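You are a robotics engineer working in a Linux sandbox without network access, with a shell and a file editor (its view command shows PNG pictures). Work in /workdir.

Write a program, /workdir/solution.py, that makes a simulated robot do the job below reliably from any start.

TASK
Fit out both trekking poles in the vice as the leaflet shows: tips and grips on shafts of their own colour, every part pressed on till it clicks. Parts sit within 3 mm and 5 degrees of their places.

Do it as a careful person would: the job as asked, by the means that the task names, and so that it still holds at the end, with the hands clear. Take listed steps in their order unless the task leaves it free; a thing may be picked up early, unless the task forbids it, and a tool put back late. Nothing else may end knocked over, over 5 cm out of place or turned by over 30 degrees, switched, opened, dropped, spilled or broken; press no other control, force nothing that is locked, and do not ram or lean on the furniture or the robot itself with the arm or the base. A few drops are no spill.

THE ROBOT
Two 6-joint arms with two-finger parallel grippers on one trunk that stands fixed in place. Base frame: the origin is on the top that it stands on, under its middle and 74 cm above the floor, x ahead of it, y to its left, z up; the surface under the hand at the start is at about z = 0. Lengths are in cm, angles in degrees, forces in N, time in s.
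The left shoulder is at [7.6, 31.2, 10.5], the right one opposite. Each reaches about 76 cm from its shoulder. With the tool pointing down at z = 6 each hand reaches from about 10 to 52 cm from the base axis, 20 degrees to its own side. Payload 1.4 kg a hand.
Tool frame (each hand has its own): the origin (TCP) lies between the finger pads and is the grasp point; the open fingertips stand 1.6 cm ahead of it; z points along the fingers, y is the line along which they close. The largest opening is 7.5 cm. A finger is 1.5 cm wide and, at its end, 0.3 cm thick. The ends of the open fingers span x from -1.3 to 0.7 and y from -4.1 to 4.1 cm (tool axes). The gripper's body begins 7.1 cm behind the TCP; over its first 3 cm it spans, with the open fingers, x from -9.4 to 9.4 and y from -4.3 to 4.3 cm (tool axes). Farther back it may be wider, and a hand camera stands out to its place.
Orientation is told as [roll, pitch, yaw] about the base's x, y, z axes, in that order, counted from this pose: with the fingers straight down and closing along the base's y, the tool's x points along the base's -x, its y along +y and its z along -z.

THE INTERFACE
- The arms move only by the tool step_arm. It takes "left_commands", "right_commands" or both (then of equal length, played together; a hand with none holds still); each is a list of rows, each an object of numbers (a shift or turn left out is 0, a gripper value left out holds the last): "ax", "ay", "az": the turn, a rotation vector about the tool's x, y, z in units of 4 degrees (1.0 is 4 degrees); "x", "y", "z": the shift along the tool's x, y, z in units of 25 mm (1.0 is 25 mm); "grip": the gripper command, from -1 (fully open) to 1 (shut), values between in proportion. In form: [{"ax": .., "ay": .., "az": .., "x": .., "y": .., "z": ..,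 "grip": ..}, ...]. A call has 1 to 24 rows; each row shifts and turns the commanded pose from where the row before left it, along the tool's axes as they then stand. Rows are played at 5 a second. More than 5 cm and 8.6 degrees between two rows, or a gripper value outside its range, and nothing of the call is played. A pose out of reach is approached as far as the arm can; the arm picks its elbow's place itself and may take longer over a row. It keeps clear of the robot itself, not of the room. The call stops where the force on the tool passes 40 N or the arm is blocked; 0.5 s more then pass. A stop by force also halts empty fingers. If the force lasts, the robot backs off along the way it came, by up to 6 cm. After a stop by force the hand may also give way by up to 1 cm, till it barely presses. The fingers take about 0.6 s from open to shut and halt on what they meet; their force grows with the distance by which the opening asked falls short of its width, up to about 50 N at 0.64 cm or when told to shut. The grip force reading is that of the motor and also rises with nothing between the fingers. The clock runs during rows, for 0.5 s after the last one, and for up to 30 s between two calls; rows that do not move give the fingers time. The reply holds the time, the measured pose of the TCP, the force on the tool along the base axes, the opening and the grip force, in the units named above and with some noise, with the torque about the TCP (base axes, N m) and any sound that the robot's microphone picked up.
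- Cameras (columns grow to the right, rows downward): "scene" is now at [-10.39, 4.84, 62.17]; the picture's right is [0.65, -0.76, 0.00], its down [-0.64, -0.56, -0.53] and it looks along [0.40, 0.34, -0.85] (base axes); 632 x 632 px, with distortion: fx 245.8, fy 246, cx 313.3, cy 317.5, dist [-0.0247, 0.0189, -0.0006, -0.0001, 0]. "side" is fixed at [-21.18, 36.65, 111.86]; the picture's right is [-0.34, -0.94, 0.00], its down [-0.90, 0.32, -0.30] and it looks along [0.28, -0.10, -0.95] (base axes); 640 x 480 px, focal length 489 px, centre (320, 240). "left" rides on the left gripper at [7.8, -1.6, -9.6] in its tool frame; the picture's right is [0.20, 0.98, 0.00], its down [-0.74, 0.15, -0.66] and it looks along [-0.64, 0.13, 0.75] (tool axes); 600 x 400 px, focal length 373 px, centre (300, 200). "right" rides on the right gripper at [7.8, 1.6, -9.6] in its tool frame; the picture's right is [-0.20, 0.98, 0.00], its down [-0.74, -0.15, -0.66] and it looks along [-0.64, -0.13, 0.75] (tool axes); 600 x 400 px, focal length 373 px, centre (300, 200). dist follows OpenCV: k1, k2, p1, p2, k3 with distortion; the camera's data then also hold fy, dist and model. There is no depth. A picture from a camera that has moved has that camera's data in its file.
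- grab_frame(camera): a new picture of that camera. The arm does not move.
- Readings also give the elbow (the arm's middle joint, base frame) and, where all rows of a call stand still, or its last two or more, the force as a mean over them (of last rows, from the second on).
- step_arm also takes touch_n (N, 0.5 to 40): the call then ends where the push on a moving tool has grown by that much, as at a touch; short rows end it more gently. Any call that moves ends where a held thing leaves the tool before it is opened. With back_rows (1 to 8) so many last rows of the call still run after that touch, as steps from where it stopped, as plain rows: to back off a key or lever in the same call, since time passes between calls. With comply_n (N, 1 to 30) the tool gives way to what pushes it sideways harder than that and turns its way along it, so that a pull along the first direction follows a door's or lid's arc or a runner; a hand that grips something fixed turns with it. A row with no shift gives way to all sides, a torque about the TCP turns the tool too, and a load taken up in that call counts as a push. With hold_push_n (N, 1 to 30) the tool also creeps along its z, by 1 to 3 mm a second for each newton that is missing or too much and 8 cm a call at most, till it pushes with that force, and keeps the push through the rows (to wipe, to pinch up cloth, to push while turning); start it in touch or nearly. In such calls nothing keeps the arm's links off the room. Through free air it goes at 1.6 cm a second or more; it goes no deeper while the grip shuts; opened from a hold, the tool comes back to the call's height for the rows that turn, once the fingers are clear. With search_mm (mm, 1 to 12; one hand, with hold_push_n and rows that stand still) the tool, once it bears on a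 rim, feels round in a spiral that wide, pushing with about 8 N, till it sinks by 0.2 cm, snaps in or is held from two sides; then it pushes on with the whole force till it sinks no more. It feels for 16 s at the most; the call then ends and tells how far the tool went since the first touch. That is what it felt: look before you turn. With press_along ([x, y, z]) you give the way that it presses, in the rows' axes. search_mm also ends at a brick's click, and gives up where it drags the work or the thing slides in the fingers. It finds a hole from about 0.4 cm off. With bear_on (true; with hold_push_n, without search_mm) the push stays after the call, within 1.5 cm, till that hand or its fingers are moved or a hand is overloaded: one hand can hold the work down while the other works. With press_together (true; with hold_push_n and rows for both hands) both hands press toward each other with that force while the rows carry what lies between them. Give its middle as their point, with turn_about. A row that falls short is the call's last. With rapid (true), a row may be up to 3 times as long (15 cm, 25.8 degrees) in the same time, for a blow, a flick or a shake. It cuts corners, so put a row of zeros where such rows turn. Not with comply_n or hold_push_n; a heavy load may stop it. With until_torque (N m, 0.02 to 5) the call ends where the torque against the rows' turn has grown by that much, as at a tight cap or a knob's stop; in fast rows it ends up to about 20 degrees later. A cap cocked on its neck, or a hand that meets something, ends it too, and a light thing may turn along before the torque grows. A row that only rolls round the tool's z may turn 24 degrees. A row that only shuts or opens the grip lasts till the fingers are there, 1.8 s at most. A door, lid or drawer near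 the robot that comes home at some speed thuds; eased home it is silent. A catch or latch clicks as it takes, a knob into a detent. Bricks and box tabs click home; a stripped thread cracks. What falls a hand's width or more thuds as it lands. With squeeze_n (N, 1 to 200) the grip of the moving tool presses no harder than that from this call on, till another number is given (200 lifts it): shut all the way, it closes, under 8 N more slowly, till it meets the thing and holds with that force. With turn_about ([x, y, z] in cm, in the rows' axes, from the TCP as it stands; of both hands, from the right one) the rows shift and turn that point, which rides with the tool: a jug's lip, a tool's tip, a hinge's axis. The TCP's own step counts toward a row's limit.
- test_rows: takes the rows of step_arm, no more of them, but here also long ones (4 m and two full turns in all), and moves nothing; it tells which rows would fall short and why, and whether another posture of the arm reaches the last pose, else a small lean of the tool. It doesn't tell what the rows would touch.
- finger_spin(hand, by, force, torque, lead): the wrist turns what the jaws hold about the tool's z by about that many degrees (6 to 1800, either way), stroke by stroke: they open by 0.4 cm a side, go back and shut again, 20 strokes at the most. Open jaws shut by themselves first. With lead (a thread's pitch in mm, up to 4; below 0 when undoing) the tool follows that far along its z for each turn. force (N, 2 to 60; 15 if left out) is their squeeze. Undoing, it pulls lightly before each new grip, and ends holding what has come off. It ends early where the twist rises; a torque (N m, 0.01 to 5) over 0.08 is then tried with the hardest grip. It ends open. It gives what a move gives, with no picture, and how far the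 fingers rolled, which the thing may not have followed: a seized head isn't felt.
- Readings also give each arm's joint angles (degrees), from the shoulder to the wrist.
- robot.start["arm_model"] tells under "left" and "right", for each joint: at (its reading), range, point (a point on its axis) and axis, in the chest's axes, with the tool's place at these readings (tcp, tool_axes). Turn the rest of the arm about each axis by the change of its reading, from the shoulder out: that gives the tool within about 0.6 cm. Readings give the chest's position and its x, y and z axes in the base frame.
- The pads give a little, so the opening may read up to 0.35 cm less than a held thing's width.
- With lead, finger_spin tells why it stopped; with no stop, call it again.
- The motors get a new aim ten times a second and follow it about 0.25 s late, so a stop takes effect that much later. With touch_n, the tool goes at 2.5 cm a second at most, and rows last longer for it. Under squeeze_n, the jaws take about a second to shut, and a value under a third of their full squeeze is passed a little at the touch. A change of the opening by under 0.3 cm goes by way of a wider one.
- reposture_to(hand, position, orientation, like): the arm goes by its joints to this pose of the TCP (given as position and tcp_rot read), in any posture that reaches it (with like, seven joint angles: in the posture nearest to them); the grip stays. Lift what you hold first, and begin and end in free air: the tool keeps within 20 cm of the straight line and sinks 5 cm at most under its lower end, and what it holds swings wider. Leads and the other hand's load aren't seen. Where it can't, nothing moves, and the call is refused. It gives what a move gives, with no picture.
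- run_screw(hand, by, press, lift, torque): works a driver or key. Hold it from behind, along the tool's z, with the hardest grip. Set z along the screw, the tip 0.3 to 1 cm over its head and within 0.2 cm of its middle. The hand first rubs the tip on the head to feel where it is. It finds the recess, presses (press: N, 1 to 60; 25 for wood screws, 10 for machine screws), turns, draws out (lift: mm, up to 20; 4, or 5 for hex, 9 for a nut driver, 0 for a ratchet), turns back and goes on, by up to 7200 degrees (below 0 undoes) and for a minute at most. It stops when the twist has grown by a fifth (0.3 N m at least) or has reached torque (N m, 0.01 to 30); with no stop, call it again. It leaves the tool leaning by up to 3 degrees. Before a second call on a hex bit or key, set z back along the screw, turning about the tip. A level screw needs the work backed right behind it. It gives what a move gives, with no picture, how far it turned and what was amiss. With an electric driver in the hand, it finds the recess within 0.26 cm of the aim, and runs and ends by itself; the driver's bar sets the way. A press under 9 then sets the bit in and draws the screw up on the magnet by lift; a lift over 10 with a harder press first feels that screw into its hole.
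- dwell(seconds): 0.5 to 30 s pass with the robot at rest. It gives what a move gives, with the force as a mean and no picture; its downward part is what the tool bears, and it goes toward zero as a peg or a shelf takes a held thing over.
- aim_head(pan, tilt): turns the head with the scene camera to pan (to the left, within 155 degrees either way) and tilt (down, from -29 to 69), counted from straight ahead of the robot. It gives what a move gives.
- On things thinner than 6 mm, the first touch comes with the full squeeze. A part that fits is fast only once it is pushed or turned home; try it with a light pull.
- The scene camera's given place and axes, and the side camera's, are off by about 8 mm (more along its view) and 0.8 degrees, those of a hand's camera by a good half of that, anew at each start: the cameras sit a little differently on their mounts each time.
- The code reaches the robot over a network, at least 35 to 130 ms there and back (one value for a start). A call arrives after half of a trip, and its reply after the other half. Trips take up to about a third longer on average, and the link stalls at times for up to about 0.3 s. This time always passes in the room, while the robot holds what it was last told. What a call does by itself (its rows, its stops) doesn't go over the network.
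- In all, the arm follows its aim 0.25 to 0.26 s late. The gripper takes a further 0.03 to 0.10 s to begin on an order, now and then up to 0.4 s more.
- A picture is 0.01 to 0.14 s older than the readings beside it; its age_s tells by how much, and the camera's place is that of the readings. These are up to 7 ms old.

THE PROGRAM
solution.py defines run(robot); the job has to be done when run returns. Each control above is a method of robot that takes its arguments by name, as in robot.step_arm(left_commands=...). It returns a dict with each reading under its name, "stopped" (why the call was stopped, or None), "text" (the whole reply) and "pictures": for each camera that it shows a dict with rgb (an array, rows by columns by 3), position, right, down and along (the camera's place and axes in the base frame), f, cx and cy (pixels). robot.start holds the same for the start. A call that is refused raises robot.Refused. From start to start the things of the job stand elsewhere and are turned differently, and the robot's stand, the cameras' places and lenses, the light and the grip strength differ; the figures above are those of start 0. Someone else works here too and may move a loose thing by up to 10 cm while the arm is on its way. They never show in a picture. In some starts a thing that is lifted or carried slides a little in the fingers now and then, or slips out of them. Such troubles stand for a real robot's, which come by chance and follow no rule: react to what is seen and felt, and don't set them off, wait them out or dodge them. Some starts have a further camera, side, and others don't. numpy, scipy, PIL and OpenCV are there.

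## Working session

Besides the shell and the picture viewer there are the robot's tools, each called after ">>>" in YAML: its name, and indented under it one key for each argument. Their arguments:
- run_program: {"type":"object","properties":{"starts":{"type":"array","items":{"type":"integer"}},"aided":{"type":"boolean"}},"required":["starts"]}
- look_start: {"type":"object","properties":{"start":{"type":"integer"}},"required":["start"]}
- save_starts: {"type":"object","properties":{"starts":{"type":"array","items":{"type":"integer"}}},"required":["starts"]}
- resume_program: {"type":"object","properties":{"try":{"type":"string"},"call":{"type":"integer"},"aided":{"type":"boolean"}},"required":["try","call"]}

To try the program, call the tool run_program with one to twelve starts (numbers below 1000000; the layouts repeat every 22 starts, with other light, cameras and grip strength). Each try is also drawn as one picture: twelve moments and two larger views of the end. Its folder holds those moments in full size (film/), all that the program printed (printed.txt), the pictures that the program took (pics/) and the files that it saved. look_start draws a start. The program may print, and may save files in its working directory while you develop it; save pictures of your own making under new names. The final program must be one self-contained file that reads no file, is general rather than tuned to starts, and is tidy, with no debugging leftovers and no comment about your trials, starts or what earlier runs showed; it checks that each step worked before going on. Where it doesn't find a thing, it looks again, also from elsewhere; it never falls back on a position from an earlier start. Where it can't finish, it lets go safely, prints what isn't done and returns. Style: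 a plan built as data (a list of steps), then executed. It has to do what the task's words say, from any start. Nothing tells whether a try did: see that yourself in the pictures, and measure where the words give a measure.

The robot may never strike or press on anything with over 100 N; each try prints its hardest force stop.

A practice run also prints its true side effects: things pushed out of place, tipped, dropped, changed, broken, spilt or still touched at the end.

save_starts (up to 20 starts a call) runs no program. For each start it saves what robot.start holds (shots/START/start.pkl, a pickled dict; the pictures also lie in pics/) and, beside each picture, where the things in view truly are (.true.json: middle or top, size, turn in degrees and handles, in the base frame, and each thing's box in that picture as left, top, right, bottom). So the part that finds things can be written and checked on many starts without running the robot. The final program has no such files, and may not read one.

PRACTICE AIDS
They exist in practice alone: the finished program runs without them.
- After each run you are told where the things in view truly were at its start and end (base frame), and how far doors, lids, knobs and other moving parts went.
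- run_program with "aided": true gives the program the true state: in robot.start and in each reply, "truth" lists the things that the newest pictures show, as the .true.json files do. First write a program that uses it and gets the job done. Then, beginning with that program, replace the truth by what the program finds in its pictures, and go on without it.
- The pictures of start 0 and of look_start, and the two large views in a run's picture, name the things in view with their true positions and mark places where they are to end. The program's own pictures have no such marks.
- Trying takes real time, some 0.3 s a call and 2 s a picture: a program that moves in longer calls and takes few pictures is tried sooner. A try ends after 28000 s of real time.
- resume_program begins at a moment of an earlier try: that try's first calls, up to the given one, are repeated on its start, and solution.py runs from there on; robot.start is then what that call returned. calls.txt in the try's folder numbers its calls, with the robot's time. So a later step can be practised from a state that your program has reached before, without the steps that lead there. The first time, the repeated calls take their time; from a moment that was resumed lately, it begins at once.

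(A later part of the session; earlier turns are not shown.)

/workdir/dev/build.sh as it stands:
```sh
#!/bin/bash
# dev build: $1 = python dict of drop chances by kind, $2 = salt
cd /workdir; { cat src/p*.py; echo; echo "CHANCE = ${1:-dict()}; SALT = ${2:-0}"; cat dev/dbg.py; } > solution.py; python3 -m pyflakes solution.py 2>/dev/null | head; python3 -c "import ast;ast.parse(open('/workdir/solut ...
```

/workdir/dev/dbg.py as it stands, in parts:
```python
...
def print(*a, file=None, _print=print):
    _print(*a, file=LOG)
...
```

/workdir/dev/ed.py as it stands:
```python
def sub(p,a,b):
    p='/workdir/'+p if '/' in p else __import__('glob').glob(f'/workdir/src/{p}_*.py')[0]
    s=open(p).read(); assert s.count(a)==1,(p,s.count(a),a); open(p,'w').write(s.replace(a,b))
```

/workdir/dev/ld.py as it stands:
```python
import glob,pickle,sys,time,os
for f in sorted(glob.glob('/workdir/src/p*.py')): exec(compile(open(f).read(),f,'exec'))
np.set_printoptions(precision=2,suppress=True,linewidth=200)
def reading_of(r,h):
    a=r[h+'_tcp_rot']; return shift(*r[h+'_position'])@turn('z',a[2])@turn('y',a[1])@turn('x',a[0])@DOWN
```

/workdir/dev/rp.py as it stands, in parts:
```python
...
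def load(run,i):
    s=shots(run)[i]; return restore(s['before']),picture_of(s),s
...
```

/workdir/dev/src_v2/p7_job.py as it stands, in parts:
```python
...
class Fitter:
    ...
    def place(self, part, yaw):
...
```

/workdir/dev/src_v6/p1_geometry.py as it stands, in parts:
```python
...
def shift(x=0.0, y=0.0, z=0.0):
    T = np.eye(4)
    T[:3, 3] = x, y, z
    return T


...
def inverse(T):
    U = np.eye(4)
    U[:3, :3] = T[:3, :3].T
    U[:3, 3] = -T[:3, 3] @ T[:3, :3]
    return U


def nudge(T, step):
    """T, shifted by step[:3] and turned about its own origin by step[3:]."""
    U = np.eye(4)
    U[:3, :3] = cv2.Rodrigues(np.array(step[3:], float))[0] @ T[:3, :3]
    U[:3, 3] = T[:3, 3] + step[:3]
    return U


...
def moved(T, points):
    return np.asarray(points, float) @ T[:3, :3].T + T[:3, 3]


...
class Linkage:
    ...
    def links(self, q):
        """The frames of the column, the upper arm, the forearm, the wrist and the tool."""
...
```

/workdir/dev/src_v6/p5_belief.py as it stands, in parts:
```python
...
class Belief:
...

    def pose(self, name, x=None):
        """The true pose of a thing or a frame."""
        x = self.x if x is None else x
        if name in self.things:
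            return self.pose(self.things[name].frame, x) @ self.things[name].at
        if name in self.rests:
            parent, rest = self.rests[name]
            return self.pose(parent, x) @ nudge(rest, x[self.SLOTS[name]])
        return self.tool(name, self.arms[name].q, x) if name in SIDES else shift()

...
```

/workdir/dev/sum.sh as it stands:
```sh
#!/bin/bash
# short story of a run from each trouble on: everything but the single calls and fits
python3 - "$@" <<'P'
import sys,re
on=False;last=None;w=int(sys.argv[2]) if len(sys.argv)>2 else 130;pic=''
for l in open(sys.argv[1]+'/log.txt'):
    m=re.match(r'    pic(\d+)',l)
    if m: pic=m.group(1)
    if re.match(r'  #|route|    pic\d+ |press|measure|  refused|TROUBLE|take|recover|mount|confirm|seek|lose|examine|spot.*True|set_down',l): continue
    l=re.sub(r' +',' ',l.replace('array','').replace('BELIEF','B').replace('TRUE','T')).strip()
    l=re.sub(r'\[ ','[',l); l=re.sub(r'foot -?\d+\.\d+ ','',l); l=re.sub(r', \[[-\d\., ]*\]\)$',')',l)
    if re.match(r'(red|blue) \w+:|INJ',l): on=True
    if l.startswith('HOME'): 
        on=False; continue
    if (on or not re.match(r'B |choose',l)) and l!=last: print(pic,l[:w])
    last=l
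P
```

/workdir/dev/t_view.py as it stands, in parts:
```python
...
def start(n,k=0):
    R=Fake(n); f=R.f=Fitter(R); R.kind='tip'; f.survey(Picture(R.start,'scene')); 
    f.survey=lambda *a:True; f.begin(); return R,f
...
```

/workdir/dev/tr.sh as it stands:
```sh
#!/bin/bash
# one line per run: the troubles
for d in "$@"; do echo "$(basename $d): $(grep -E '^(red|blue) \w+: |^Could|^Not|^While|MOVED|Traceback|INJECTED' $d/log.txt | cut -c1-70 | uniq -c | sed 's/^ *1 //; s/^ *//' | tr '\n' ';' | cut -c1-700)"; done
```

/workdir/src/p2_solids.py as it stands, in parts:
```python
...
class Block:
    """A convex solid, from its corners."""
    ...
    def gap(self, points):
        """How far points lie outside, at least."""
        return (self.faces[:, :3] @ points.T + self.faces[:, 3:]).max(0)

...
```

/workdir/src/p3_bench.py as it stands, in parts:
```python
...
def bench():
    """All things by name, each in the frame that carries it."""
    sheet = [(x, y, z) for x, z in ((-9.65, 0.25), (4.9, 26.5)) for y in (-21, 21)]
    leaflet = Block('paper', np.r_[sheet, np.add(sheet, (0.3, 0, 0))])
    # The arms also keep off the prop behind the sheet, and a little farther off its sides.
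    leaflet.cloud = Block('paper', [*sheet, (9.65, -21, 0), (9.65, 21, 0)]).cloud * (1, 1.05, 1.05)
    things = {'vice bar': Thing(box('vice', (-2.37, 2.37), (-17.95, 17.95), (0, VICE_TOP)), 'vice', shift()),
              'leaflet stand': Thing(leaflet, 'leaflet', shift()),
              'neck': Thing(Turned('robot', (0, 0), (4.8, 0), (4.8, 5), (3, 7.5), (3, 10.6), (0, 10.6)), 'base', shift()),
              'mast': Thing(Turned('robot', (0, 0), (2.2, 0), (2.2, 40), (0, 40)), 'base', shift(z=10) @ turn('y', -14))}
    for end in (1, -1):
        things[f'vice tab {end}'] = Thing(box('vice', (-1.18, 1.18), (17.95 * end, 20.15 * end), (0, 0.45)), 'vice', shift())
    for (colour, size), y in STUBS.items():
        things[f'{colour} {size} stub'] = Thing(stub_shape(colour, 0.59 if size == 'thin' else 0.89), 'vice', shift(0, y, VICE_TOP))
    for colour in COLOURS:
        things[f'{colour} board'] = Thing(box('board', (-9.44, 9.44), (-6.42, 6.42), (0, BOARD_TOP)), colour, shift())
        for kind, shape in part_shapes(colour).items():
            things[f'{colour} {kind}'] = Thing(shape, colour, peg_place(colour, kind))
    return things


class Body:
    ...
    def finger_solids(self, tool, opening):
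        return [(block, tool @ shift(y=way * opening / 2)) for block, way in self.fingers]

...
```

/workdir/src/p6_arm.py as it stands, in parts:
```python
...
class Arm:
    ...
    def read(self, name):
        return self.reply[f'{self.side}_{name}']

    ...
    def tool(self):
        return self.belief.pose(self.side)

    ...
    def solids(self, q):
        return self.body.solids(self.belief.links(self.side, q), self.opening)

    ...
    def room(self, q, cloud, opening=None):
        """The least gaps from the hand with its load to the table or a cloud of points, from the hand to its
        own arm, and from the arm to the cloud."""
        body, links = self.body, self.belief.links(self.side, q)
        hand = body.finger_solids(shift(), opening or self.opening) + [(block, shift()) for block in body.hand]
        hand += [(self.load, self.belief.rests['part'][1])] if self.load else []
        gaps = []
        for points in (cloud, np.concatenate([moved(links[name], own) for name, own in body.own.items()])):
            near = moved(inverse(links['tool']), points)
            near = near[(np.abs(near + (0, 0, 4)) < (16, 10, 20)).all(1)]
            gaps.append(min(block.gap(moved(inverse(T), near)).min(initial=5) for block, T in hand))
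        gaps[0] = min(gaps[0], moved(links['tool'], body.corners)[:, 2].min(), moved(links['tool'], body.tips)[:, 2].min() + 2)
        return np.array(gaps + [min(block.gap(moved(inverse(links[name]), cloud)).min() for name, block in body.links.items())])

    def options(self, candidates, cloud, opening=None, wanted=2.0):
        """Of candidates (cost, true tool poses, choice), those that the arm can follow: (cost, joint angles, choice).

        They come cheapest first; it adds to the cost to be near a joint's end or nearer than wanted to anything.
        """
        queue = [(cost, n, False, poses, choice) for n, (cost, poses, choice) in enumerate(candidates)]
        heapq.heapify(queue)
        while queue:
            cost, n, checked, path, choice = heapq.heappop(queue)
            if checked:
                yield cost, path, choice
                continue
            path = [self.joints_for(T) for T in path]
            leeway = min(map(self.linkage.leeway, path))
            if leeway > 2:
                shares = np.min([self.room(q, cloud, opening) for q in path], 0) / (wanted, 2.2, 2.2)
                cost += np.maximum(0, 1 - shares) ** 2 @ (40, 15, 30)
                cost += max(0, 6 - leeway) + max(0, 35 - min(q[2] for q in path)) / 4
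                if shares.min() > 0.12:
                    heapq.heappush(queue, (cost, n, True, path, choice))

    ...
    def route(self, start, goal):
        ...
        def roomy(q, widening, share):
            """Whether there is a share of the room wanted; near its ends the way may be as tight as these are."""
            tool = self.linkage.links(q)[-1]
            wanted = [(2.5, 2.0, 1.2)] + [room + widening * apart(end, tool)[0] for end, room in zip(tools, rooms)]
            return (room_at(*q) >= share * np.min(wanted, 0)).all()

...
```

```bash
cd /workdir; dev/tr.sh runs/024*; dev/sum.sh runs/024_start58 120 | head -50; grep -c BACKED runs/024*/log.txt; grep "leaflet" runs/024_start58/log.txt | head -20
```

```text
024_start45: INJECTED DROP at row 0;red tip: it has slipped out of the fingers;INJECTED DROP at row 0;blue tip: it has slipped out of the fingers;MOVED right peg board [ 24.5 -47.  -90. ] [ 24.1 -46.6 -90. ] call 152;blue tip: it did not click;red foot: the red cap has been moved;INJECTED DROP at row 0;blue foot: it has slipped out of the fingers;INJECTED DROP at row 0;red cap: it has slipped out of the fingers;
024_start58: INJECTED DROP at row 0;red tip: it has slipped out of the fingers;INJECTED DROP at row 11;blue tip: it has slipped out of the fingers;MOVED leaflet [  42.3  -37.6 -106. ] [  42.7  -37.7 -105. ] call 137;INJECTED DROP at row 4;red foot: it has slipped out of the fingers;blue cap: it has slipped out of the fingers;
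 DROPS {'red tip': 4, 'blue tip': 2, 'red foot': 2}
12 INJECTED DROP at row 0
12 red tip: it has slipped out of the fingers
14 B red tip [15.51 -16.28 9.78] tilt 40.2 T ([15.9, -15.8, 9.8], 40)
14 choose red tip right lean -0 hold 3.0 twist 29
18 B red tip [15.55 -16.21 12.73] tilt 38.9 T ([16.0, -15.7, 12.8], 38)
20 B red tip [15.67 -14.02 9.5 ] tilt 0.2 T ([15.9, -13.5, 9.4], 2)
21 choose blue tip right lean 5 hold 2.9 twist -49
22 choose blue tip right lean 5 hold 2.9 twist -112
26 B blue tip [3.37 -55.05 7.44] tilt 0.6 T ([3.4, -54.5, 7.5], 0)
26 INJECTED DROP at row 11
26 blue tip: it has slipped out of the fingers
26 next [14.67 -45.7 0. ] 0
28 patches [([23.28, -49.57, -0. ])]
28 next [23.28 -49.57 -0. ] 1
30 patches [([23.22, -49.27, 0. ])]
31 B blue tip [22.6 -48.45 0.74] tilt 97.4 T ([22.8, -48.1, 0.8], 96)
31 choose blue tip right lean -60 hold 5.8 twist -24
35 B blue tip [22.64 -48.34 3.66] tilt 95.6 T ([22.8, -48.0, 3.6], 96)
37 MOVED leaflet [42.3 -37.6 -106. ] [42.7 -37.7 -105. ] call 137
37 B blue tip [26.75 -33.09 3.98] tilt 1.7 T ([26.7, -33.3, 3.6], 0)
38 B blue tip [26.27 -33.56 3.9 ] tilt 0.9 T ([26.7, -33.3, 3.6], 0)
38 choose blue tip right lean 5 hold 2.9 twist -0
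42 B blue tip [26.53 -33.54 6.56] tilt 0.1 T ([26.7, -33.3, 6.6], 0)
45 B blue tip [15.75 -31.84 9.18] tilt 0.6 T ([15.9, -31.4, 9.4], 2)
46 choose red basket right lean 0 hold 2.1 twist 7
51 B red basket [20.49 7.21 4.55] tilt 1.3 T ([21.1, 7.5, 4.5], 0)
56 B red basket [15.7 -13.89 7.92] tilt 0.5 T ([16.0, -13.5, 7.8], 1)
57 choose blue basket right lean 10 hold 2.0 twist -28
62 B blue basket [8.56 -61.43 4.76] tilt 0.1 T ([8.5, -61.0, 4.7], 0)
67 B blue basket [15.78 -31.81 7.89] tilt 0.5 T ([16.0, -31.5, 7.8], 1)
68 choose red foot right lean 10 hold 3.1 twist -0
74 B red foot [14.39 5.32 5.67] tilt 0.3 T ([14.9, 5.7, 5.7], 0)
74 INJECTED DROP at row 4
74 red foot: it has slipped out of the fingers
75 next [16.27 -5.6 0. ] 0
77 patches [([16.06, 0.97, 1. ])]
77 next [16.06 0.97 1. ] 1
79 patches [([16.14, 1.33, 1. ])]
80 B red foot [15.42 -0.36 2.87] tilt 1.3 T ([15.9, 0.0, 2.8], 0)
80 choose red foot right lean 10 hold 3.1 twist 98
84 B red foot [15.44 -0.29 5.64] tilt 0.9 T ([16.0, 0.0, 5.6], 0)
87 straighten red foot
88 B red foot [15.71 -13.74 12.41] tilt 0.4 T ([16.1, -13.4, 12.4], 1)
89 choose blue foot right lean 25 hold 3.0 twist 21
90 choose blue foot right lean 20 hold 3.1 twist 21
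94 B blue foot [2.06 -61.1 5.55] tilt 0.3 T ([2.0, -60.4, 5.6], 0)
96 B blue foot [23.92 -69.19 1.65] tilt 0.2 T ([23.7, -68.8, 1.8], 0)
97 B blue foot [23.93 -69.19 1.64] tilt 1.0 T ([23.7, -68.8, 1.8], 0)
97 choose blue foot right lean 20 hold 3.1 twist -0
runs/024_start45/log.txt:0
runs/024_start58/log.txt:0
spot leaflet True [ 41.5 -38.5]
    pic0 leaflet [ 0.02  0.86 -0.    0.02  0.07 -2.69] ok 1.00 n=38 
    pic3 leaflet [-0.07  0.52 -0.    0.02 -0.01 -1.05] ok 1.00 n=30 
    pic6 leaflet [-0.  0.  0. -0.  0.  0.] FAILED 0.00 n=0 
    pic22 leaflet [-0.  0.  0.  0.  0.  0.] FAILED 0.00 n=0 
    pic27 leaflet [ 0.27  0.19  0.    0.   -0.02  0.02] ok 1.00 n=27 
    pic29 leaflet [ 0.02  0.05  0.    0.01 -0.01 -0.31] ok 1.00 n=44 
MOVED leaflet [  42.3  -37.6 -106. ] [  42.7  -37.7 -105. ] call 137
    pic47 leaflet [ 0.  0.  0. -0.  0.  0.] FAILED 0.00 n=0 
    pic58 leaflet [-0.  0.  0.  0. -0.  0.] FAILED 0.00 n=0 
    pic69 leaflet [ 0.  0.  0. -0.  0.  0.] FAILED 0.00 n=0 
    pic75 leaflet [0. 0. 0. 0. 0. 0.] FAILED 0.00 n=0 
    pic76 leaflet [-0.  0.  0. -0.  0. -0.] FAILED 0.00 n=0 
    pic78 leaflet [ 0.  0.  0.  0. -0. -0.] FAILED 0.00 n=0 
    pic90 leaflet [ 0.  0.  0.  0. -0.  0.] FAILED 0.00 n=0 
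    pic134 leaflet [-0.  0.  0.  0.  0.  0.] FAILED 0.00 n=0 
    pic144 leaflet [-0. -0.  0.  0.  0. -0.] FAILED 0.00 n=2 
    pic153 leaflet [ 0.  0.  0.  0. -0.  0.] FAILED 0.00 n=0 
    pic162 leaflet [0. 0. 0. 0. 0. 0.] FAILED 0.00 n=0 
    pic167 leaflet [-0.  0.  0.  0. -0.  0.] FAILED 0.00 n=0 
```

```bash
cd /workdir && export OMP_NUM_THREADS=1; grep -n -B14 -A14 "MOVED leaflet" runs/024_start58/log.txt | cut -c1-170; cat > dev/t_x.py <<'E'
exec(open('/workdir/dev/rp.py').read())
for i in (35,36,37,38):
    B,pic,s=load('024_start58',i); arm=B.arms['right']; T=B.pose('leaflet')
    cloud=moved(T,B.things['leaflet stand'].shape.cloud); links=B.links('right',arm.q)
    dense=moved(T,[(-9.65+14.55*h,y,.25+26.25*h) for h in np.linspace(0,1,60) for y in np.arange(-21,21.1,.5)])
    print(i,arm.room(arm.q,cloud),arm.room(arm.q,dense),[round(sh.gap(moved(inverse(U),dense)).min(),1) for sh,U in arm.solids(arm.q) if isinstance(sh,Block)],arm.tool()[:3,3])
E
python3 dev/t_x.py
```

```text
304-  #129 t=238 R 6 rows   [ 21.66 -45.67   4.84] F [-0.3  0.2 -1.8] w 0.85 55.9 
305-    pic35 part  [-0.01 -0.   -0.   -0.11  0.34  0.  ] ok 0.75 n=32 
306-    pic35 shading 0.26
307-    BELIEF blue tip [ 22.64 -48.34   3.66] foot 4.01 tilt 95.6 TRUE ([22.8, -48.0, 3.6], 96, [1.8, 5.5])
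308-route [ 4.87 11.87  7.76]
309-set_down blue tip
310-    pic36 part  [-0.   -0.    0.01 -0.01  0.02  0.  ] ok 0.75 n=32 
311-    pic36 shading 0.26
312-route [ 4.88 11.88  7.77]
313-  #133 t=242 R 5 rows   [ 21.84 -45.75  11.96] F [ 0.   0.  -0.3] w 0.85 55.9 
314-  #134 t=248 R 24 rows   [ 25.43 -33.18   7.63] F [-0.3  1.  -0.1] w 0.84 56.5 
315-    pic37 part  [-0.01  0.   -0.01  0.2  -1.11 -0.  ] ok 0.97 n=34 
316-    pic37 shading 0.44
317-  #136 t=251 R 10 rows {'touch_n': 12}  [ 25.64 -33.32   6.04] F [-0.7 -1.3 -0.6] w 0.84 55.8 
318:MOVED leaflet [  42.3  -37.6 -106. ] [  42.7  -37.7 -105. ] call 137
319-  #137 t=253 R 5 rows {'touch_n': 6}  [ 25.67 -33.15   5.64] F [-0.5 -1.3  3.8] w 0.84 55.8 
320-  #138 t=254 R 1 rows  grip 0.04 [ 25.73 -33.19   5.52] F [-1.2  0.9  3. ] w 3.63 0.0 
321-  #139 t=255 R 2 rows   [ 25.86 -33.24   6.53] F [ 0.7 -0.6 -1.8] w 3.64 0.1 
322-    BELIEF blue tip [ 26.75 -33.09   3.98] foot 0.40 tilt 1.7 TRUE ([26.7, -33.3, 3.6], 0, [0.0, 7.2])
323-take blue tip
324-confirm blue tip
325-route [ 6.53 10.   22.  ]
326-route [ 6.53 10.   12.65]
327-route [ 6.53 10.   12.65]
328-  #141 t=257 R 4 rows   [ 25.75 -33.22   9.94] F [-0.6 -1.1 -1.3] w 3.64 0.0 
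329-  #142 t=261 R 16 rows   [ 21.99 -31.     9.77] F [ 1.3 -0.9  0.4] w 3.64 0.1 
330-  #143 t=265 R 16 rows   [ 24.05 -32.46  12.71] F [ 1.6 -1.4  1.2] w 3.64 0.1 
331-    pic38 part  [0.78 0.35 0.18 1.6  1.41 0.08] ok 1.00 n=88 
332-    pic38 shading 0.22
35 [ 4.99  5.   16.77] [ 4.99  5.   16.81] [np.float64(5.6), np.float64(7.1), np.float64(7.0), np.float64(5.6), np.float64(6.5), np.float64(8.1), np.float64(17.9), np.float64(18.5), np.float64(6.1), np.float64(8.6), np.float64(10.1), np.float64(8.7), np.float64(18.7), np.float64(16.8)] [ 22.05 -46.11   4.68]
36 [ 5.    5.   16.77] [ 5.    5.   16.81] [np.float64(5.6), np.float64(7.1), np.float64(7.0), np.float64(5.6), np.float64(6.5), np.float64(8.1), np.float64(17.9), np.float64(18.5), np.float64(6.1), np.float64(8.6), np.float64(10.1), np.float64(8.7), np.float64(18.6), np.float64(16.8)] [ 22.06 -46.11   4.69]
37 [2.15 5.   3.26] [1.77 5.   2.21] [np.float64(4.0), np.float64(2.6), np.float64(2.0), np.float64(5.8), np.float64(5.8), np.float64(5.5), np.float64(17.9), np.float64(18.5), np.float64(1.8), np.float64(3.5), np.float64(8.1), np.float64(7.9), np.float64(17.1), np.float64(2.2)] [ 26.32 -34.4    8.2 ]
38 [ 5.    4.8  11.46] [ 4.56  4.8  11.06] [np.float64(8.2), np.float64(7.5), np.float64(4.7), np.float64(6.2), np.float64(4.7), np.float64(3.2), np.float64(17.9), np.float64(18.5), np.float64(4.6), np.float64(6.9), np.float64(10.8), np.float64(13.8), np.float64(18.4), np.float64(11.1)] [ 23.71 -32.57  12.61]
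```

```bash
cd /workdir && export OMP_NUM_THREADS=1; python3 - <<'E'
exec(open('dev/ed.py').read())
sub('p3',"""    sheet = [(x, y, z) for x, z in ((-9.65, 0.25), (4.9, 26.5)) for y in (-21, 21)]
    leaflet = Block('paper', np.r_[sheet, np.add(sheet, (0.3, 0, 0))])
    # The arms also keep off the prop behind the sheet, and a little farther off its sides.
    leaflet.cloud = Block('paper', [*sheet, (9.65, -21, 0), (9.65, 21, 0)]).cloud * (1, 1.05, 1.05)
""","""    leaflet = Block('paper', [(x + back, y, z) for x, z in ((-9.65, 0.25), (4.9, 26.5)) for back in (0, 0.3) for y in (-21, 21)])
    # The arms keep off a tent that covers the sheet and its prop.
    leaflet.cloud = np.concatenate([np.linspace((x, y, 0), (4.9, y, 27.5), 18) for x in (-10, 9.7) for y in range(-22, 23, 2)])
""")
E
dev/sum.sh runs/024_start45 120 | sed -n 6,24p; grep -n -B12 -A6 "MOVED right" runs/024_start45/log.txt | cut -c1-170;  grep -n -B32 -A3 "blue tip: it did not click" runs/024_start45/log.txt | cut -c1-170
```

```text
17 B red tip [16.28 -2.79 13.54] tilt 12.7 T ([16.5, -2.9, 13.6], 12)
20 B red tip [15.67 -3.36 9.38] tilt 0.7 T ([16.0, -3.5, 9.5], 0)
21 choose blue tip right lean -0 hold 2.9 twist -91
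31 INJECTED DROP at row 0
31 blue tip: it has slipped out of the fingers
32 next [23.32 -44.01 0. ] 0
34 patches [([23.69, -44.03, 1. ])]
35 B blue tip [22.11 -43.08 4.65] tilt 23.7 T ([22.4, -43.2, 4.7], 24)
35 choose blue tip right lean 0 hold 3.0 twist 4
41 MOVED right peg board [24.5 -47. -90. ] [24.1 -46.6 -90. ] call 152
42 B blue tip [21.33 -42.47 7.17] tilt 19.0 T ([21.9, -42.8, 7.1], 14)
47 holds_fast blue tip
47 blue tip: it did not click
50 B blue tip [15.74 -21.29 9.43] tilt 0.2 T ([16.1, -21.5, 9.4], 2)
51 choose red basket right lean 10 hold 2.0 twist 14
58 B red basket [22.53 15.41 4.66] tilt 0.6 T ([22.5, 15.3, 4.6], 0)
64 B red basket [15.74 -3.33 7.91] tilt 0.3 T ([16.0, -3.5, 7.9], 0)
65 choose blue basket right lean -0 hold 2.1 twist -14
66 choose blue basket right lean 0 hold 2.1 twist -14
343-    pic36 part  [ 0.   -0.05 -0.06  0.21  0.26 -0.02] ok 0.91 n=129 
344-  #141 t=233 R 3 rows {'touch_n': 15}  [ 22.34 -43.44   5.13] F [ 1.2 -0.6  1.9] w 3.56 0.0 
345-    pic37 part  [ 0.06  0.05 -0.02  0.13  0.01 -0.01] ok 0.97 n=145 
346-  #143 t=234 R 2 rows {'touch_n': 15}  [ 22.93 -43.7    4.52] F [-2.   0.7  5.1] w 3.56 0.1 
347-    pic38 part  [ 0.02 -0.02  0.05  0.07 -0.19 -0.2 ] ok 0.95 n=154 
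348-  #145 t=236 R 2 rows {'touch_n': 15}  [ 23.05 -43.67   4.41] F [-1.   0.7  7.9] w 3.56 0.0 
349-    pic39 part  [ 0.05  0.02  0.02 -0.02 -0.03  0.2 ] ok 0.93 n=152 
350-  #147 t=237 R 2 rows {'touch_n': 15}  [ 23.04 -43.66   4.4 ] F [-0.2  1.2  7.2] w 3.56 0.0 {'right hand out of reach, approached as far as the arm can': "row 1 (row 
351-    pic40 part  [ 0.01 -0.    0.01  0.04 -0.05 -0.01] ok 0.95 n=152 
352-  #149 t=238 R 2 rows {'touch_n': 15}  [ 23.03 -43.66   4.39] F [-1.   0.6  6.8] w 3.56 0.1 {'right hand out of reach, approached as far as the arm can': "row 1 (row 
353-    pic41 part  [ 0.    0.   -0.    0.03 -0.02  0.02] ok 0.95 n=152 
354-  #151 t=239 R 1 rows  grip 1.00 [ 23.02 -43.78   4.36] F [ 0.3 -0.7  8. ] w 1.52 59.0 
355:MOVED right peg board [ 24.5 -47.  -90. ] [ 24.1 -46.6 -90. ] call 152
356-  #152 t=241 R 6 rows   [ 22.13 -43.33   6.78] F [ 0.4  0.3 -1. ] w 1.51 59.2 
357-    pic42 part  [ 0.11 -0.02 -0.07  0.63  2.21  0.  ] ok 0.85 n=91 
358-    pic42 shading 0.30
359-    BELIEF blue tip [ 21.33 -42.47   7.17] foot 3.79 tilt 19.0 TRUE ([21.9, -42.8, 7.1], 14, [3.3, 11.0])
360-  refused: hes the last pose from here; it does with the tool turned by [-11.0, -10.0, -1.0] degrees about the base axes)
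361-route [ 6.76 13.   13.   11.92]
369-    pic43 vice  [-0.02  0.01  0.1  -0.09 -0.09  0.04] ok 0.94 n=366 
370-  #160 t=252 R 2 rows {'touch_n': 15}  [ 16.36 -21.16  10.79] F [-0.4  0.2  0.6] w 1.51 58.7 
371-    pic44 part  [ 0.    0.    0.02 -0.19  0.82  0.  ] ok 0.99 n=91 
372-    pic44 shading 0.45
373-    pic44 vice  [ 0.03 -0.04 -0.04 -0.05 -0.03 -0.17] ok 0.92 n=373 
374-  #162 t=253 R 1 rows {'touch_n': 15}  [ 16.31 -21.07  10.7 ] F [ 0.6 -0.4  0.3] w 1.51 59.4 
375-    pic45 part  [-0.01 -0.    0.03 -0.1   0.43  0.  ] ok 1.00 n=90 
376-    pic45 shading 0.46
377-    pic45 vice  [ 0.   -0.    0.    0.03 -0.01 -0.09] ok 0.95 n=373 
378-  #164 t=255 R 1 rows {'touch_n': 15}  [ 16.33 -21.08  10.8 ] F [-0.4  0.3  0.1] w 1.51 59.2 
379-    pic46 part  [-0.01 -0.    0.02 -0.05  0.26  0.  ] ok 1.00 n=90 
380-    pic46 shading 0.47
381-    pic46 vice  [-0.02  0.02 -0.    0.03  0.02  0.01] ok 0.96 n=380 
382-  #166 t=257 R 1 rows {'touch_n': 15}  [ 16.35 -21.18  10.87] F [ 0.   0.6 -0.5] w 1.51 58.9 
383-    pic47 part  [-0.   -0.    0.02 -0.04  0.2  -0.  ] ok 1.00 n=90 
384-    pic47 shading 0.46
385-    pic47 vice  [0.01 0.   0.01 0.   0.01 0.03] ok 0.95 n=374 
386-press blue tip
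387-  #168 t=260 R 9 rows {'touch_n': 12}  [ 16.2  -21.14   9.4 ] F [1.6 0.9 9.5] w 1.51 58.9 
388-  #169 t=261 R 2 rows   [ 16.19 -21.18   9.27] F [ 1.5  1.2 14.6] w 1.51 58.9 
389-  #170 t=262 R 2 rows   [ 16.18 -21.2    9.14] F [ 0.9  1.1 12. ] w 1.51 58.9 
390-  #171 t=262 R 2 rows   [ 16.18 -21.2    9.13] F [ 0.7  0.8 12.6] w 1.51 59.1 
391-  #172 t=264 R 4 rows   [ 16.18 -21.2    9.13] F [ 0.2  1.  12.2] w 1.51 59.2 
392-  #173 t=265 R 5 rows   [ 16.18 -21.2    9.13] F [ 0.4  0.3 11.3] w 1.51 58.9 
393-  #174 t=267 R 7 rows   [ 16.18 -21.2    9.12] F [ 0.1  0.9 12.2] w 1.51 59.0 
394-  #175 t=270 R 11 rows   [ 16.18 -21.2    9.12] F [-0.5  0.7 12.2] w 1.51 58.4 
395-  #176 t=274 R 16 rows   [ 16.18 -21.2    9.12] F [-0.7  0.7 12.3] w 1.51 58.9 
396-holds_fast blue tip
397-  #177 t=275 R 2 rows   [ 16.21 -21.19   9.16] F [-2.1  0.7 -0.2] w 1.51 58.7 
398-  #178 t=278 R 12 rows {'touch_n': 18}  [ 16.42 -21.09  11.45] F [ 0.6 -0.7 -0.1] w 1.51 59.1 
399-TROUBLE in press it did not click
400-TROUBLE in mount it did not click
401:blue tip: it did not click
402-recover blue tip
403-  #179 t=280 R 7 rows   [ 16.48 -21.11  14.41] F [-0.2 -0.1 -1.6] w 1.51 58.8 
404-route [14.41 22.  ]
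```

```bash
cd /workdir && dev/build.sh "dict(tip=.35,basket=.2,foot=.3,grip=.3,cap=.3,shove=.1,board=.05,when=[0,1,1,1,2,2,2,3])" 7
```

```text
(no output)
```

>>> run_program:
  starts: [47,48,50,51,52,53]
  aided: true

```text
start 47: the program ran to its end; ended at 847 s after 519 calls; force stops 0; side effects: none; picture: runs/025_start47/film.png
truly, at the start (base frame, cm): red pole tip middle [18.3, 13.1, 4.6], turned -83.0 degrees; mud basket middle [23.1, 19.7, 1.8], turned -83.0 degrees; rubber foot middle [16.6, 18.9, 2.8], turned -83.0 degrees; red pole grip middle [24.8, 13.8, 7.0], turned -83.0 degrees; grip cap middle [12.3, 14.9, 2.0], turned -83.0 degrees; blue pole tip middle [10.8, -45.4, 4.6], turned -89.0 degrees; mud basket middle [16.5, -51.2, 1.8], turned -89.0 degrees; rubber foot middle [10.0, -51.4, 2.8], turned -89.0 degrees; blue pole grip middle [17.3, -45.2, 7.0], turned -89.0 degrees; grip cap middle [5.1, -48.0, 2.0], turned -89.0 degrees; leaflet middle [39.8, -29.0, 13.3], turned -107.0 degrees; left peg board middle [19.0, 16.2, 1.3], turned -83.0 degrees; right peg board middle [11.9, -48.3, 1.3], turned -89.0 degrees
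truly, at the end (base frame, cm): red pole tip middle [16.1, -3.4, 9.4], turned -39.0 degrees; mud basket middle [16.0, -3.5, 7.8], turned 139.0 degrees; rubber foot middle [16.1, -3.4, 12.4], turned -84.0 degrees; red pole grip middle [16.0, -12.5, 10.5], turned -89.0 degrees; grip cap middle [16.0, -12.5, 16.5], turned -126.0 degrees; blue pole tip middle [16.0, -21.5, 9.4], turned 84.0 degrees; mud basket middle [16.0, -21.5, 7.8], turned 9.0 degrees; rubber foot middle [16.1, -21.5, 12.4], turned 26.0 degrees; blue pole grip middle [16.0, -30.5, 10.5], turned -50.0 degrees; grip cap middle [16.0, -30.5, 16.5], turned 26.0 degrees; leaflet middle [39.8, -29.0, 13.3], turned -107.0 degrees; left peg board middle [19.0, 16.2, 1.3], turned -83.0 degrees; right peg board middle [12.0, -48.4, 1.3], turned -89.0 degrees

start 48: the program ran to its end; ended at 1331 s after 814 calls; force stops 0; side effects: none; picture: runs/025_start48/film.png
truly, at the start (base frame, cm): red pole tip middle [7.5, 47.5, 4.6], turned -94.0 degrees; mud basket middle [13.4, 53.1, 1.8], turned -94.0 degrees; rubber foot middle [6.9, 53.5, 2.8], turned -94.0 degrees; red pole grip middle [14.0, 47.1, 7.0], turned -94.0 degrees; grip cap middle [1.9, 50.3, 2.0], turned -94.0 degrees; blue pole tip middle [22.2, -8.1, 4.6], turned -84.0 degrees; mud basket middle [28.3, -13.5, 1.8], turned -84.0 degrees; rubber foot middle [21.9, -14.2, 2.8], turned -84.0 degrees; blue pole grip middle [28.7, -7.4, 7.0], turned -84.0 degrees; grip cap middle [16.7, -11.3, 2.0], turned -84.0 degrees; leaflet middle [39.8, 23.0, 13.3], turned -91.0 degrees; right peg board middle [23.5, -11.0, 1.3], turned -84.0 degrees; left peg board middle [8.7, 50.4, 1.3], turned -94.0 degrees
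truly, at the end (base frame, cm): red pole tip middle [16.0, 36.5, 9.4], turned 23.0 degrees; mud basket middle [16.0, 36.5, 7.8], turned -106.0 degrees; rubber foot middle [16.0, 36.5, 12.4], turned -46.0 degrees; red pole grip middle [16.0, 27.5, 10.5], turned -145.0 degrees; grip cap middle [16.0, 27.5, 16.5], turned 142.0 degrees; blue pole tip middle [16.1, 18.4, 9.4], turned -9.0 degrees; mud basket middle [16.0, 18.5, 7.8], turned -36.0 degrees; rubber foot middle [16.2, 18.4, 12.4], turned -75.0 degrees; blue pole grip middle [16.0, 9.5, 10.5], turned 16.0 degrees; grip cap middle [16.0, 9.5, 16.5], turned 166.0 degrees; left peg board middle [8.7, 50.4, 1.3], turned -94.0 degrees; leaflet middle [39.8, 23.0, 13.3], turned -91.0 degrees; right peg board middle [23.5, -11.0, 1.3], turned -84.0 degrees

start 50: the program ran to its end; ended at 679 s after 427 calls; force stops 0; side effects: none; picture: runs/025_start50/film.png
truly, at the start (base frame, cm): red pole tip middle [25.8, 11.0, 4.6], turned -72.0 degrees; mud basket middle [29.2, 18.4, 1.8], turned -72.0 degrees; rubber foot middle [23.0, 16.4, 2.8], turned -72.0 degrees; red pole grip middle [32.0, 13.0, 7.0], turned -72.0 degrees; grip cap middle [19.5, 11.6, 2.0], turned -72.0 degrees; blue pole tip middle [15.2, -44.9, 4.6], turned -76.0 degrees; mud basket middle [22.0, -49.3, 1.8], turned -76.0 degrees; rubber foot middle [15.7, -50.9, 2.8], turned -76.0 degrees; blue pole grip middle [21.5, -43.2, 7.0], turned -76.0 degrees; grip cap middle [10.2, -48.7, 2.0], turned -76.0 degrees; right peg board middle [16.9, -47.5, 1.3], turned -76.0 degrees; left peg board middle [25.8, 14.2, 1.3], turned -72.0 degrees
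truly, at the end (base frame, cm): red pole tip middle [16.0, -3.5, 9.4], turned -17.0 degrees; mud basket middle [16.0, -3.5, 7.8], turned 143.0 degrees; rubber foot middle [16.1, -3.5, 12.4], turned -73.0 degrees; red pole grip middle [16.0, -12.5, 10.5], turned -72.0 degrees; grip cap middle [16.0, -12.5, 16.5], turned -78.0 degrees; blue pole tip middle [16.0, -21.5, 9.4], turned 77.0 degrees; mud basket middle [16.0, -21.5, 7.8], turned 13.0 degrees; rubber foot middle [16.0, -21.5, 12.4], turned 22.0 degrees; blue pole grip middle [16.0, -30.5, 10.5], turned -67.0 degrees; grip cap middle [16.0, -30.5, 16.5], turned 39.0 degrees; right peg board middle [16.9, -47.5, 1.3], turned -76.0 degrees; leaflet middle [43.3, -18.3, 13.3], turned -85.0 degrees; left peg board middle [25.8, 14.2, 1.3], turned -72.0 degrees

start 51: the program ran to its end; ended at 1059 s after 651 calls; force stops 0; side effects: none; picture: runs/025_start51/film.png
truly, at the start (base frame, cm): red pole tip middle [24.4, 8.3, 4.6], turned -107.0 degrees; mud basket middle [31.4, 12.5, 1.8], turned -107.0 degrees; rubber foot middle [25.2, 14.3, 2.8], turned -107.0 degrees; red pole grip middle [30.7, 6.4, 7.0], turned -107.0 degrees; grip cap middle [19.6, 12.3, 2.0], turned -107.0 degrees; blue pole tip middle [11.4, -46.9, 4.6], turned -110.0 degrees; mud basket middle [14.5, -54.4, 1.8], turned -110.0 degrees; rubber foot middle [8.4, -52.2, 2.8], turned -110.0 degrees; blue pole grip middle [17.5, -49.0, 7.0], turned -110.0 degrees; grip cap middle [5.1, -47.3, 2.0], turned -110.0 degrees; leaflet middle [40.1, -29.3, 13.3], turned -99.0 degrees; left peg board middle [26.2, 10.9, 1.3], turned -107.0 degrees; right peg board middle [11.3, -50.0, 1.3], turned -110.0 degrees
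truly, at the end (base frame, cm): red pole tip middle [16.0, -3.4, 9.4], turned -38.0 degrees; mud basket middle [16.0, -3.5, 7.8], turned 144.0 degrees; rubber foot middle [16.1, -3.4, 12.4], turned -96.0 degrees; red pole grip middle [16.0, -12.5, 10.5], turned -103.0 degrees; grip cap middle [16.0, -12.5, 16.5], turned -118.0 degrees; blue pole tip middle [16.1, -21.5, 9.4], turned 137.0 degrees; mud basket middle [16.0, -21.5, 7.8], turned 2.0 degrees; rubber foot middle [16.1, -21.4, 12.4], turned 30.0 degrees; blue pole grip middle [16.0, -30.5, 10.5], turned -61.0 degrees; grip cap middle [16.0, -30.5, 16.5], turned 8.0 degrees; leaflet middle [40.1, -29.3, 13.3], turned -99.0 degrees; left peg board middle [26.3, 10.9, 1.3], turned -107.0 degrees; right peg board middle [11.3, -50.0, 1.3], turned -110.0 degrees

start 52: the program ran to its end; ended at 812 s after 504 calls; force stops 0; side effects: none; picture: runs/025_start52/film.png
truly, at the start (base frame, cm): red pole tip middle [7.5, 48.5, 4.6], turned -76.0 degrees; mud basket middle [11.4, 55.7, 1.8], turned -76.0 degrees; rubber foot middle [5.1, 54.0, 2.8], turned -76.0 degrees; red pole grip middle [13.8, 50.1, 7.0], turned -76.0 degrees; grip cap middle [1.3, 49.5, 2.0], turned -76.0 degrees; blue pole tip middle [19.0, -8.4, 4.6], turned -84.0 degrees; mud basket middle [25.1, -13.7, 1.8], turned -84.0 degrees; rubber foot middle [18.7, -14.5, 2.8], turned -84.0 degrees; blue pole grip middle [25.4, -7.7, 7.0], turned -84.0 degrees; grip cap middle [13.5, -11.5, 2.0], turned -84.0 degrees; leaflet middle [45.8, 24.8, 13.3], turned -100.0 degrees; right peg board middle [20.3, -11.3, 1.3], turned -84.0 degrees; left peg board middle [7.8, 51.6, 1.3], turned -76.0 degrees
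truly, at the end (base frame, cm): red pole tip middle [16.0, 36.5, 9.4], turned 180.0 degrees; mud basket middle [16.0, 36.5, 7.8], turned -92.0 degrees; rubber foot middle [16.0, 36.5, 12.4], turned -135.0 degrees; red pole grip middle [16.0, 27.5, 10.5], turned -130.0 degrees; grip cap middle [16.0, 27.5, 16.5], turned -179.0 degrees; blue pole tip middle [16.0, 18.5, 9.5], turned 32.0 degrees; mud basket middle [16.0, 18.5, 7.9], turned -31.0 degrees; rubber foot middle [16.1, 18.4, 12.5], turned -65.0 degrees; blue pole grip middle [16.0, 9.5, 10.5], turned -85.0 degrees; grip cap middle [16.0, 9.5, 16.5], turned -68.0 degrees; left peg board middle [7.7, 51.7, 1.3], turned -76.0 degrees; leaflet middle [45.8, 24.8, 13.3], turned -100.0 degrees; right peg board middle [20.3, -11.3, 1.3], turned -84.0 degrees

start 53: the program ran to its end; ended at 793 s after 512 calls; force stops 0; side effects: none; picture: runs/025_start53/film.png
truly, at the start (base frame, cm): red pole tip middle [11.3, 54.1, 4.6], turned -72.0 degrees; mud basket middle [14.7, 61.5, 1.8], turned -72.0 degrees; rubber foot middle [8.5, 59.5, 2.8], turned -72.0 degrees; red pole grip middle [17.5, 56.0, 7.0], turned -72.0 degrees; grip cap middle [5.0, 54.6, 2.0], turned -72.0 degrees; blue pole tip middle [24.4, -5.6, 4.6], turned -125.0 degrees; mud basket middle [25.5, -13.6, 1.8], turned -125.0 degrees; rubber foot middle [20.1, -9.9, 2.8], turned -125.0 degrees; blue pole grip middle [29.7, -9.3, 7.0], turned -125.0 degrees; grip cap middle [18.2, -4.3, 2.0], turned -125.0 degrees; leaflet middle [38.4, 29.1, 13.3], turned -99.0 degrees; right peg board middle [23.5, -8.6, 1.3], turned -125.0 degrees; left peg board middle [11.3, 57.2, 1.3], turned -72.0 degrees
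truly, at the end (base frame, cm): red pole tip middle [16.0, 36.5, 9.4], turned -160.0 degrees; mud basket middle [16.0, 36.5, 7.8], turned -66.0 degrees; rubber foot middle [16.1, 36.5, 12.4], turned -125.0 degrees; red pole grip middle [16.0, 27.5, 10.5], turned -126.0 degrees; grip cap middle [16.0, 27.5, 16.5], turned 164.0 degrees; blue pole tip middle [16.1, 18.4, 9.4], turned -17.0 degrees; mud basket middle [16.0, 18.5, 7.8], turned -38.0 degrees; rubber foot middle [16.1, 18.4, 12.4], turned -105.0 degrees; blue pole grip middle [16.0, 9.5, 10.5], turned -130.0 degrees; grip cap middle [16.0, 9.5, 16.5], turned -126.0 degrees; left peg board middle [11.4, 57.2, 1.3], turned -72.0 degrees; leaflet middle [38.4, 29.1, 13.3], turned -99.0 degrees; right peg board middle [23.5, -8.6, 1.3], turned -125.0 degrees
```

```bash
cd /workdir; dev/tr.sh runs/025*; grep -c BACKED runs/025*/log.txt; cat dev/t_final.py; tail -qn1 runs/025*/log.txt
```

```text
025_start47: INJECTED DROP at row 3;blue tip: it has slipped out of the fingers;INJECTED DROP at row 0;red basket: it has slipped out of the fingers;INJECTED DROP at row 1;blue grip: it has slipped out of the fingers;
025_start48: INJECTED DROP at row 13;red tip: it has slipped out of the fingers;red tip: a pose is out of reach;INJECTED DROP at row 1;blue tip: it has slipped out of the fingers;INJECTED DROP at row 0;red foot: it has slipped out of the fingers;blue foot: the blue foot has been moved;INJECTED DROP at row 1;blue foot: it has slipped out of the fingers;INJECTED no hand;red cap: no hand could get at it;INJECTED DROP at row 5;blue cap: it has slipped out of the fingers;
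025_start50: INJECTED DROP at row 0;blue foot: it has slipped out of the fingers;
025_start51: INJECTED DROP at row 19;blue tip: it has slipped out of the fingers;INJECTED board shift red [-0.46  3.71];red basket: it is not where it should be;INJECTED DROP at row 4;blue foot: it has slipped out of the fingers;blue foot: no hand could get at it;INJECTED DROP at row 1;blue grip: it has slipped out of the fingers;
025_start52: INJECTED DROP at row 12;blue tip: it has slipped out of the fingers;INJECTED DROP at row 0;red cap: it has slipped out of the fingers;
025_start53: INJECTED DROP at row 4;red basket: it has slipped out of the fingers;INJECTED board shift red [6.44 0.42];red cap: it is not where it should be;red cap: it has slipped out of the fingers;red cap: the arm was stopped: stopped in row 2 (left hand): the held t;red cap: it is not where it should be;
runs/025_start47/log.txt:0
runs/025_start48/log.txt:0
runs/025_start50/log.txt:0
runs/025_start51/log.txt:0
runs/025_start52/log.txt:0
runs/025_start53/log.txt:0
exec(open('/workdir/dev/rp.py').read())
LAY=pickle.load(open('/workdir/dev/layouts.pkl','rb'))
rows={}
for d in sorted(glob.glob('/workdir/runs/0[12]*')):
    run=os.path.basename(d)
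    if run<sys.argv[1] or not os.path.exists(d+'/shots.pkl'): continue
    n=int(run.split('start')[1]); S=pickle.load(open(d+'/shots.pkl','rb')); vy=LAY[n%22]['vice'][1]; last={}
    for s in S:
        for t in s['truth'] or ():
            c=np.array(t['centre'])
            for (col,size),y in STUBS.items():
                if np.hypot(c[0]-16,c[1]-vy-y)<1 and 'tilt' in t and c[2]>7: last[col,t['name'].split()[-1]]=(np.hypot(c[0]-16,c[1]-vy-y),c[2],t['tilt'],run)
    for (col,k),v in last.items(): rows.setdefault(k,[]).append(v)
for k,v in rows.items():
    a=np.array([x[:3] for x in v]); print(k,len(v),'off',np.round(np.sort(a[:,0])[-6:],2),'z',np.unique(a[:,1]),'tilt',np.unique(a[:,2],return_counts=True))
real time 1037.967116355896
real time 1463.7537145614624
real time 879.7755968570709
real time 1275.2565591335297
real time 1015.6859354972839
real time 1007.962929725647
```

```bash
cd /workdir && grep -n -B16 -A30 "red cap: it has slipped" runs/025_start53/log.txt | grep -v shading | cut -c1-230; grep -n -B14 "red tip: a pose is out" runs/025_start48/log.txt | cut -c1-200
```

```text
716-    BELIEF red cap [ 4.88 54.4   1.99] foot 0.98 tilt 0.7 TRUE ([5.0, 54.6, 2.0], 0, [1.0, 3.0])
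717-route [ 8.05 10.    5.23]
718-route [ 8.05 22.   19.51]
719-choose red cap left lean 30 hold 1.8 twist -0
720-  #399 t=641 L 1 rows  grip -0.41 [ 5.34 51.12  8.07] F [-0.6 -0.9 -0.3] w 5.32 0.1 
721-route [8.07 5.23]
722-  #400 t=644 L 13 rows   [ 5.34 53.74  5.19] F [ 0.6 -2.1 -0.4] w 5.32 0.0 
723-    pic114 part  [ 0.05 -0.14 -0.    1.5  -0.03 -0.02] ok 1.00 n=86 
724-  #402 t=646 L 2 rows {'touch_n': 15}  [ 5.37 53.69  3.85] F [ 0.3 -2.1 -1.2] w 5.32 0.0 
725-    pic115 part  [-0.03 -0.01  0.01 -0.01 -0.17 -0.09] ok 1.00 n=94 
726-  #404 t=647 L 2 rows {'touch_n': 15}  [ 5.24 53.81  2.91] F [ 0.7 -0.1  0.9] w 5.32 0.0 
727-    pic116 part  [ 0.02  0.02  0.04 -0.08 -0.05 -0.04] ok 1.00 n=93 
728-  #406 t=648 L 1 rows  grip 1.00 [ 5.26 53.8   2.87] F [-0.6 -0.1  0.1] w 3.46 53.0 
729-  #407 t=650 L 7 rows   [ 5.37 53.88  5.83] F [-0.5 -0.1 -1.5] w 0.01 40.7 
730-TROUBLE in take it has slipped out of the fingers
731-TROUBLE in take it has slipped out of the fingers
732:red cap: it has slipped out of the fingers
733-recover red cap
734-lose red cap
735-  #408 t=651 L 8 rows   [ 5.36 53.85  5.81] F [ 0.3 -0.7 -0.1] w 0.01 40.7 {'stopped': 'stopped in row 2 (left hand): the held thing left the tool; the commanded pose is now the measured one', 'stopped in row 2 (left hand)': '
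736-TROUBLE in recover the arm was stopped: stopped in row 2 (left hand): the held thing left the tool; the commanded pose is now the measured one
737-red cap: the arm was stopped: stopped in row 2 (left hand): the held thing left the tool; the commanded pose is now the measured one
738-recover red cap
739-  #409 t=653 L 8 rows   [ 5.28 53.93  8.76] F [-0.8 -0.3 -1.1] w 0.01 41.1 
740-take red cap
741-measure red 17
742-route [ 8.76 16.97]
743-route [ 8.76 16.97]
744-  #411 t=656 L 9 rows   [ 9.32 43.97 17.02] F [ 0.   0.1 -0.4] w 0.01 40.9 
745-    pic117 red   [-0.07 -0.07 -0.02 -0.03  0.07  0.18] ok 1.00 n=88 
746-    pic117 leaflet [-0.  0.  0.  0. -0.  0.] FAILED 1.00 n=1 
747-seek red cap 50
748-next [ 4.9  54.45  0.  ] 0
749-  #413 t=658 L 1 rows  grip -1.00 [ 9.3  43.96 17.03] F [-0.6 -0.2  0.4] w 7.44 0.0 
750-route [17.03 22.  ]
751-route [17.03 17.04]
752-route [17.03 17.04]
753-  #415 t=661 L 5 rows   [ 5.82 45.25 17.07] F [ 1.  -1.9 -1.6] w 7.44 0.0 
754-    pic118 vice  [-0.  0.  0.  0.  0.  0.] FAILED 0.00 n=0 
755-    pic118 red   [ 0.07  0.01 -0.01 -0.03 -0.02 -0.19] ok 1.00 n=93 
756-    pic118 blue  [ 0. -0.  0. -0. -0.  0.] FAILED 0.00 n=0 
757-    pic118 leaflet [ 0. -0.  0.  0. -0.  0.] FAILED 0.00 n=0 
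758-    pic119 evidence
759-patches [array([ 4.93, 55.25,  1.  ])]
760-patches [array([ 4.93, 55.25,  1.  ])]
761-    pic119 part  [ 0.19  0.84  0.42 -3.04  0.58  0.45] ok 0.80 n=45 
145-    pic20 shading 0.28
146-route [ 4.84 10.   10.05]
147-  #75 t=124 L 5 rows   [22.44 50.88 10.07] F [-1.8  0.  -0.9] w 0.86 59.0 
148-  #76 t=128 L 13 rows   [25.78 53.73  5.84] F [-0.1  0.   5.9] w 0.87 59.6 
149-  #77 t=131 L 13 rows   [28.97 55.17 10.17] F [1.6 3.1 0.5] w 0.87 59.1 
150-    pic21 part  [0. 0. 0. 0. 0. 0.] FAILED 0.06 n=89 
151-    pic21 part  [0. 0. 0. 0. 0. 0.] FAILED 0.06 n=89 
152-    pic21 part  [ 0.2   0.05 -1.41  0.45 14.7   0.  ] ok 0.63 n=86 
153-    pic21 shading 0.18
154-    pic21 part  [ 0.52  0.   -2.09  0.11 20.31  0.  ] ok 0.97 n=88 
155-    pic21 shading 0.28
156-    pic21 part  [0. 0. 0. 0. 0. 0.] FAILED 0.07 n=71 
157-    pic21 part  [0. 0. 0. 0. 0. 0.] FAILED 0.00 n=42 
158-TROUBLE in set_down a pose is out of reach
159:red tip: a pose is out of reach
```

```bash
cd /workdir && export OMP_NUM_THREADS=1; python3 - <<'E'
exec(open('dev/ed.py').read())
sub('p6','''        """The least gaps from the hand with its load to the table or a cloud of points, from the hand to its
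        own arm, and from the arm to the cloud."""
        body, links = self.body, self.belief.links(self.side, q)
        hand = body.finger_solids(shift(), opening or self.opening) + [(block, shift()) for block in body.hand]
        hand += [(self.load, self.belief.rests['part'][1])] if self.load else []
        gaps = []
''','''        """The least gaps from the hand with its load to the table or a cloud of points, from the hand to its
        own arm, from the arm to the cloud, and from the load to the table."""
        body, links, gaps = self.body, self.belief.links(self.side, q), []
        load = [(self.load, self.belief.place('part', self.belief.x))] if self.load else []
        hand = body.finger_solids(shift(), opening or self.opening) + [(block, shift()) for block in body.hand] + load
''')
sub('p6','''        return np.array(gaps + [min(block.gap(moved(inverse(links[name]), cloud)).min() for name, block in body.links.items())])
''','''        gaps.append(min(block.gap(moved(inverse(links[name]), cloud)).min() for name, block in body.links.items()))
        gaps.append(min((moved(links['tool'] @ T, block.corners)[:, 2].min() for block, T in load), default=5))
        return np.array(gaps)
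''')
sub('p6',"np.min([self.room(q, cloud, opening) for q in path], 0) / (wanted, 2.2, 2.2)","np.min([self.room(q, cloud, opening)[:3] for q in path], 0) / (wanted, 2.2, 2.2)")
sub('p6',"wanted = [(2.5, 2.0, 1.2)]","wanted = [(2.5, 2.0, 1.2, 1.5)]")
sub('p5','''        if name in self.rests:
            parent, rest = self.rests[name]
            return self.pose(parent, x) @ nudge(rest, x[self.SLOTS[name]])
''','''        if name in self.rests:
            return self.pose(self.rests[name][0], x) @ self.place(name, x)
''')
sub('p5','''    def pose(self, name, x=None):''','''    def place(self, frame, x):
        """The pose of a frame in its parent."""
        return nudge(self.rests[frame][1], x[self.SLOTS[frame]])

    def pose(self, name, x=None):''')
E
cat dev/t_pl.py | head -50
```

```text
exec(open('/workdir/dev/rp.py').read())
run,i,part=sys.argv[1],int(sys.argv[2]),sys.argv[3]
B,p,s=load(run,i); print(B.pose(part).round(2))
for side in SIDES:
    arm=B.arms[side]; arm.resting=arm.q
for side in SIDES:
    arm=B.arms[side]; P=Planner(arm,part)
    for lean,hand,yaws in P.grasps(P.spec.holds[:3:2]):
        for yaw in yaws:
            tool=respun(P.source,yaw)@hand; q=arm.joints_for(tool)
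            if lean%15==0: print(side,lean,'%.1f yaw %.0f'%(hand[2,3],yaw),None if q is None else (q.round(),arm.room(q,P.around_source,P.spec.opening)))
```

```bash
cd /workdir && python3 - <<'E'
import cv2, numpy as np, pickle
for n in (0,):
    s=pickle.load(open(f'shots/{n}/start.pkl','rb')); print({k:v['rgb'].shape for k,v in s['pictures'].items()})
E
ls pics | head; ls runs | head -8; ls runs/001*/pics | head -30
```

```text
{'scene': (632, 632, 3), 'right': (400, 600, 3), 'left': (400, 600, 3), 'side': (480, 640, 3)}
002_start1
004_start1
005_start1
006_start16
006_start2
006_start7
006_start8
007_start0ls: cannot access 'runs/001*/pics': No such file or directory
```

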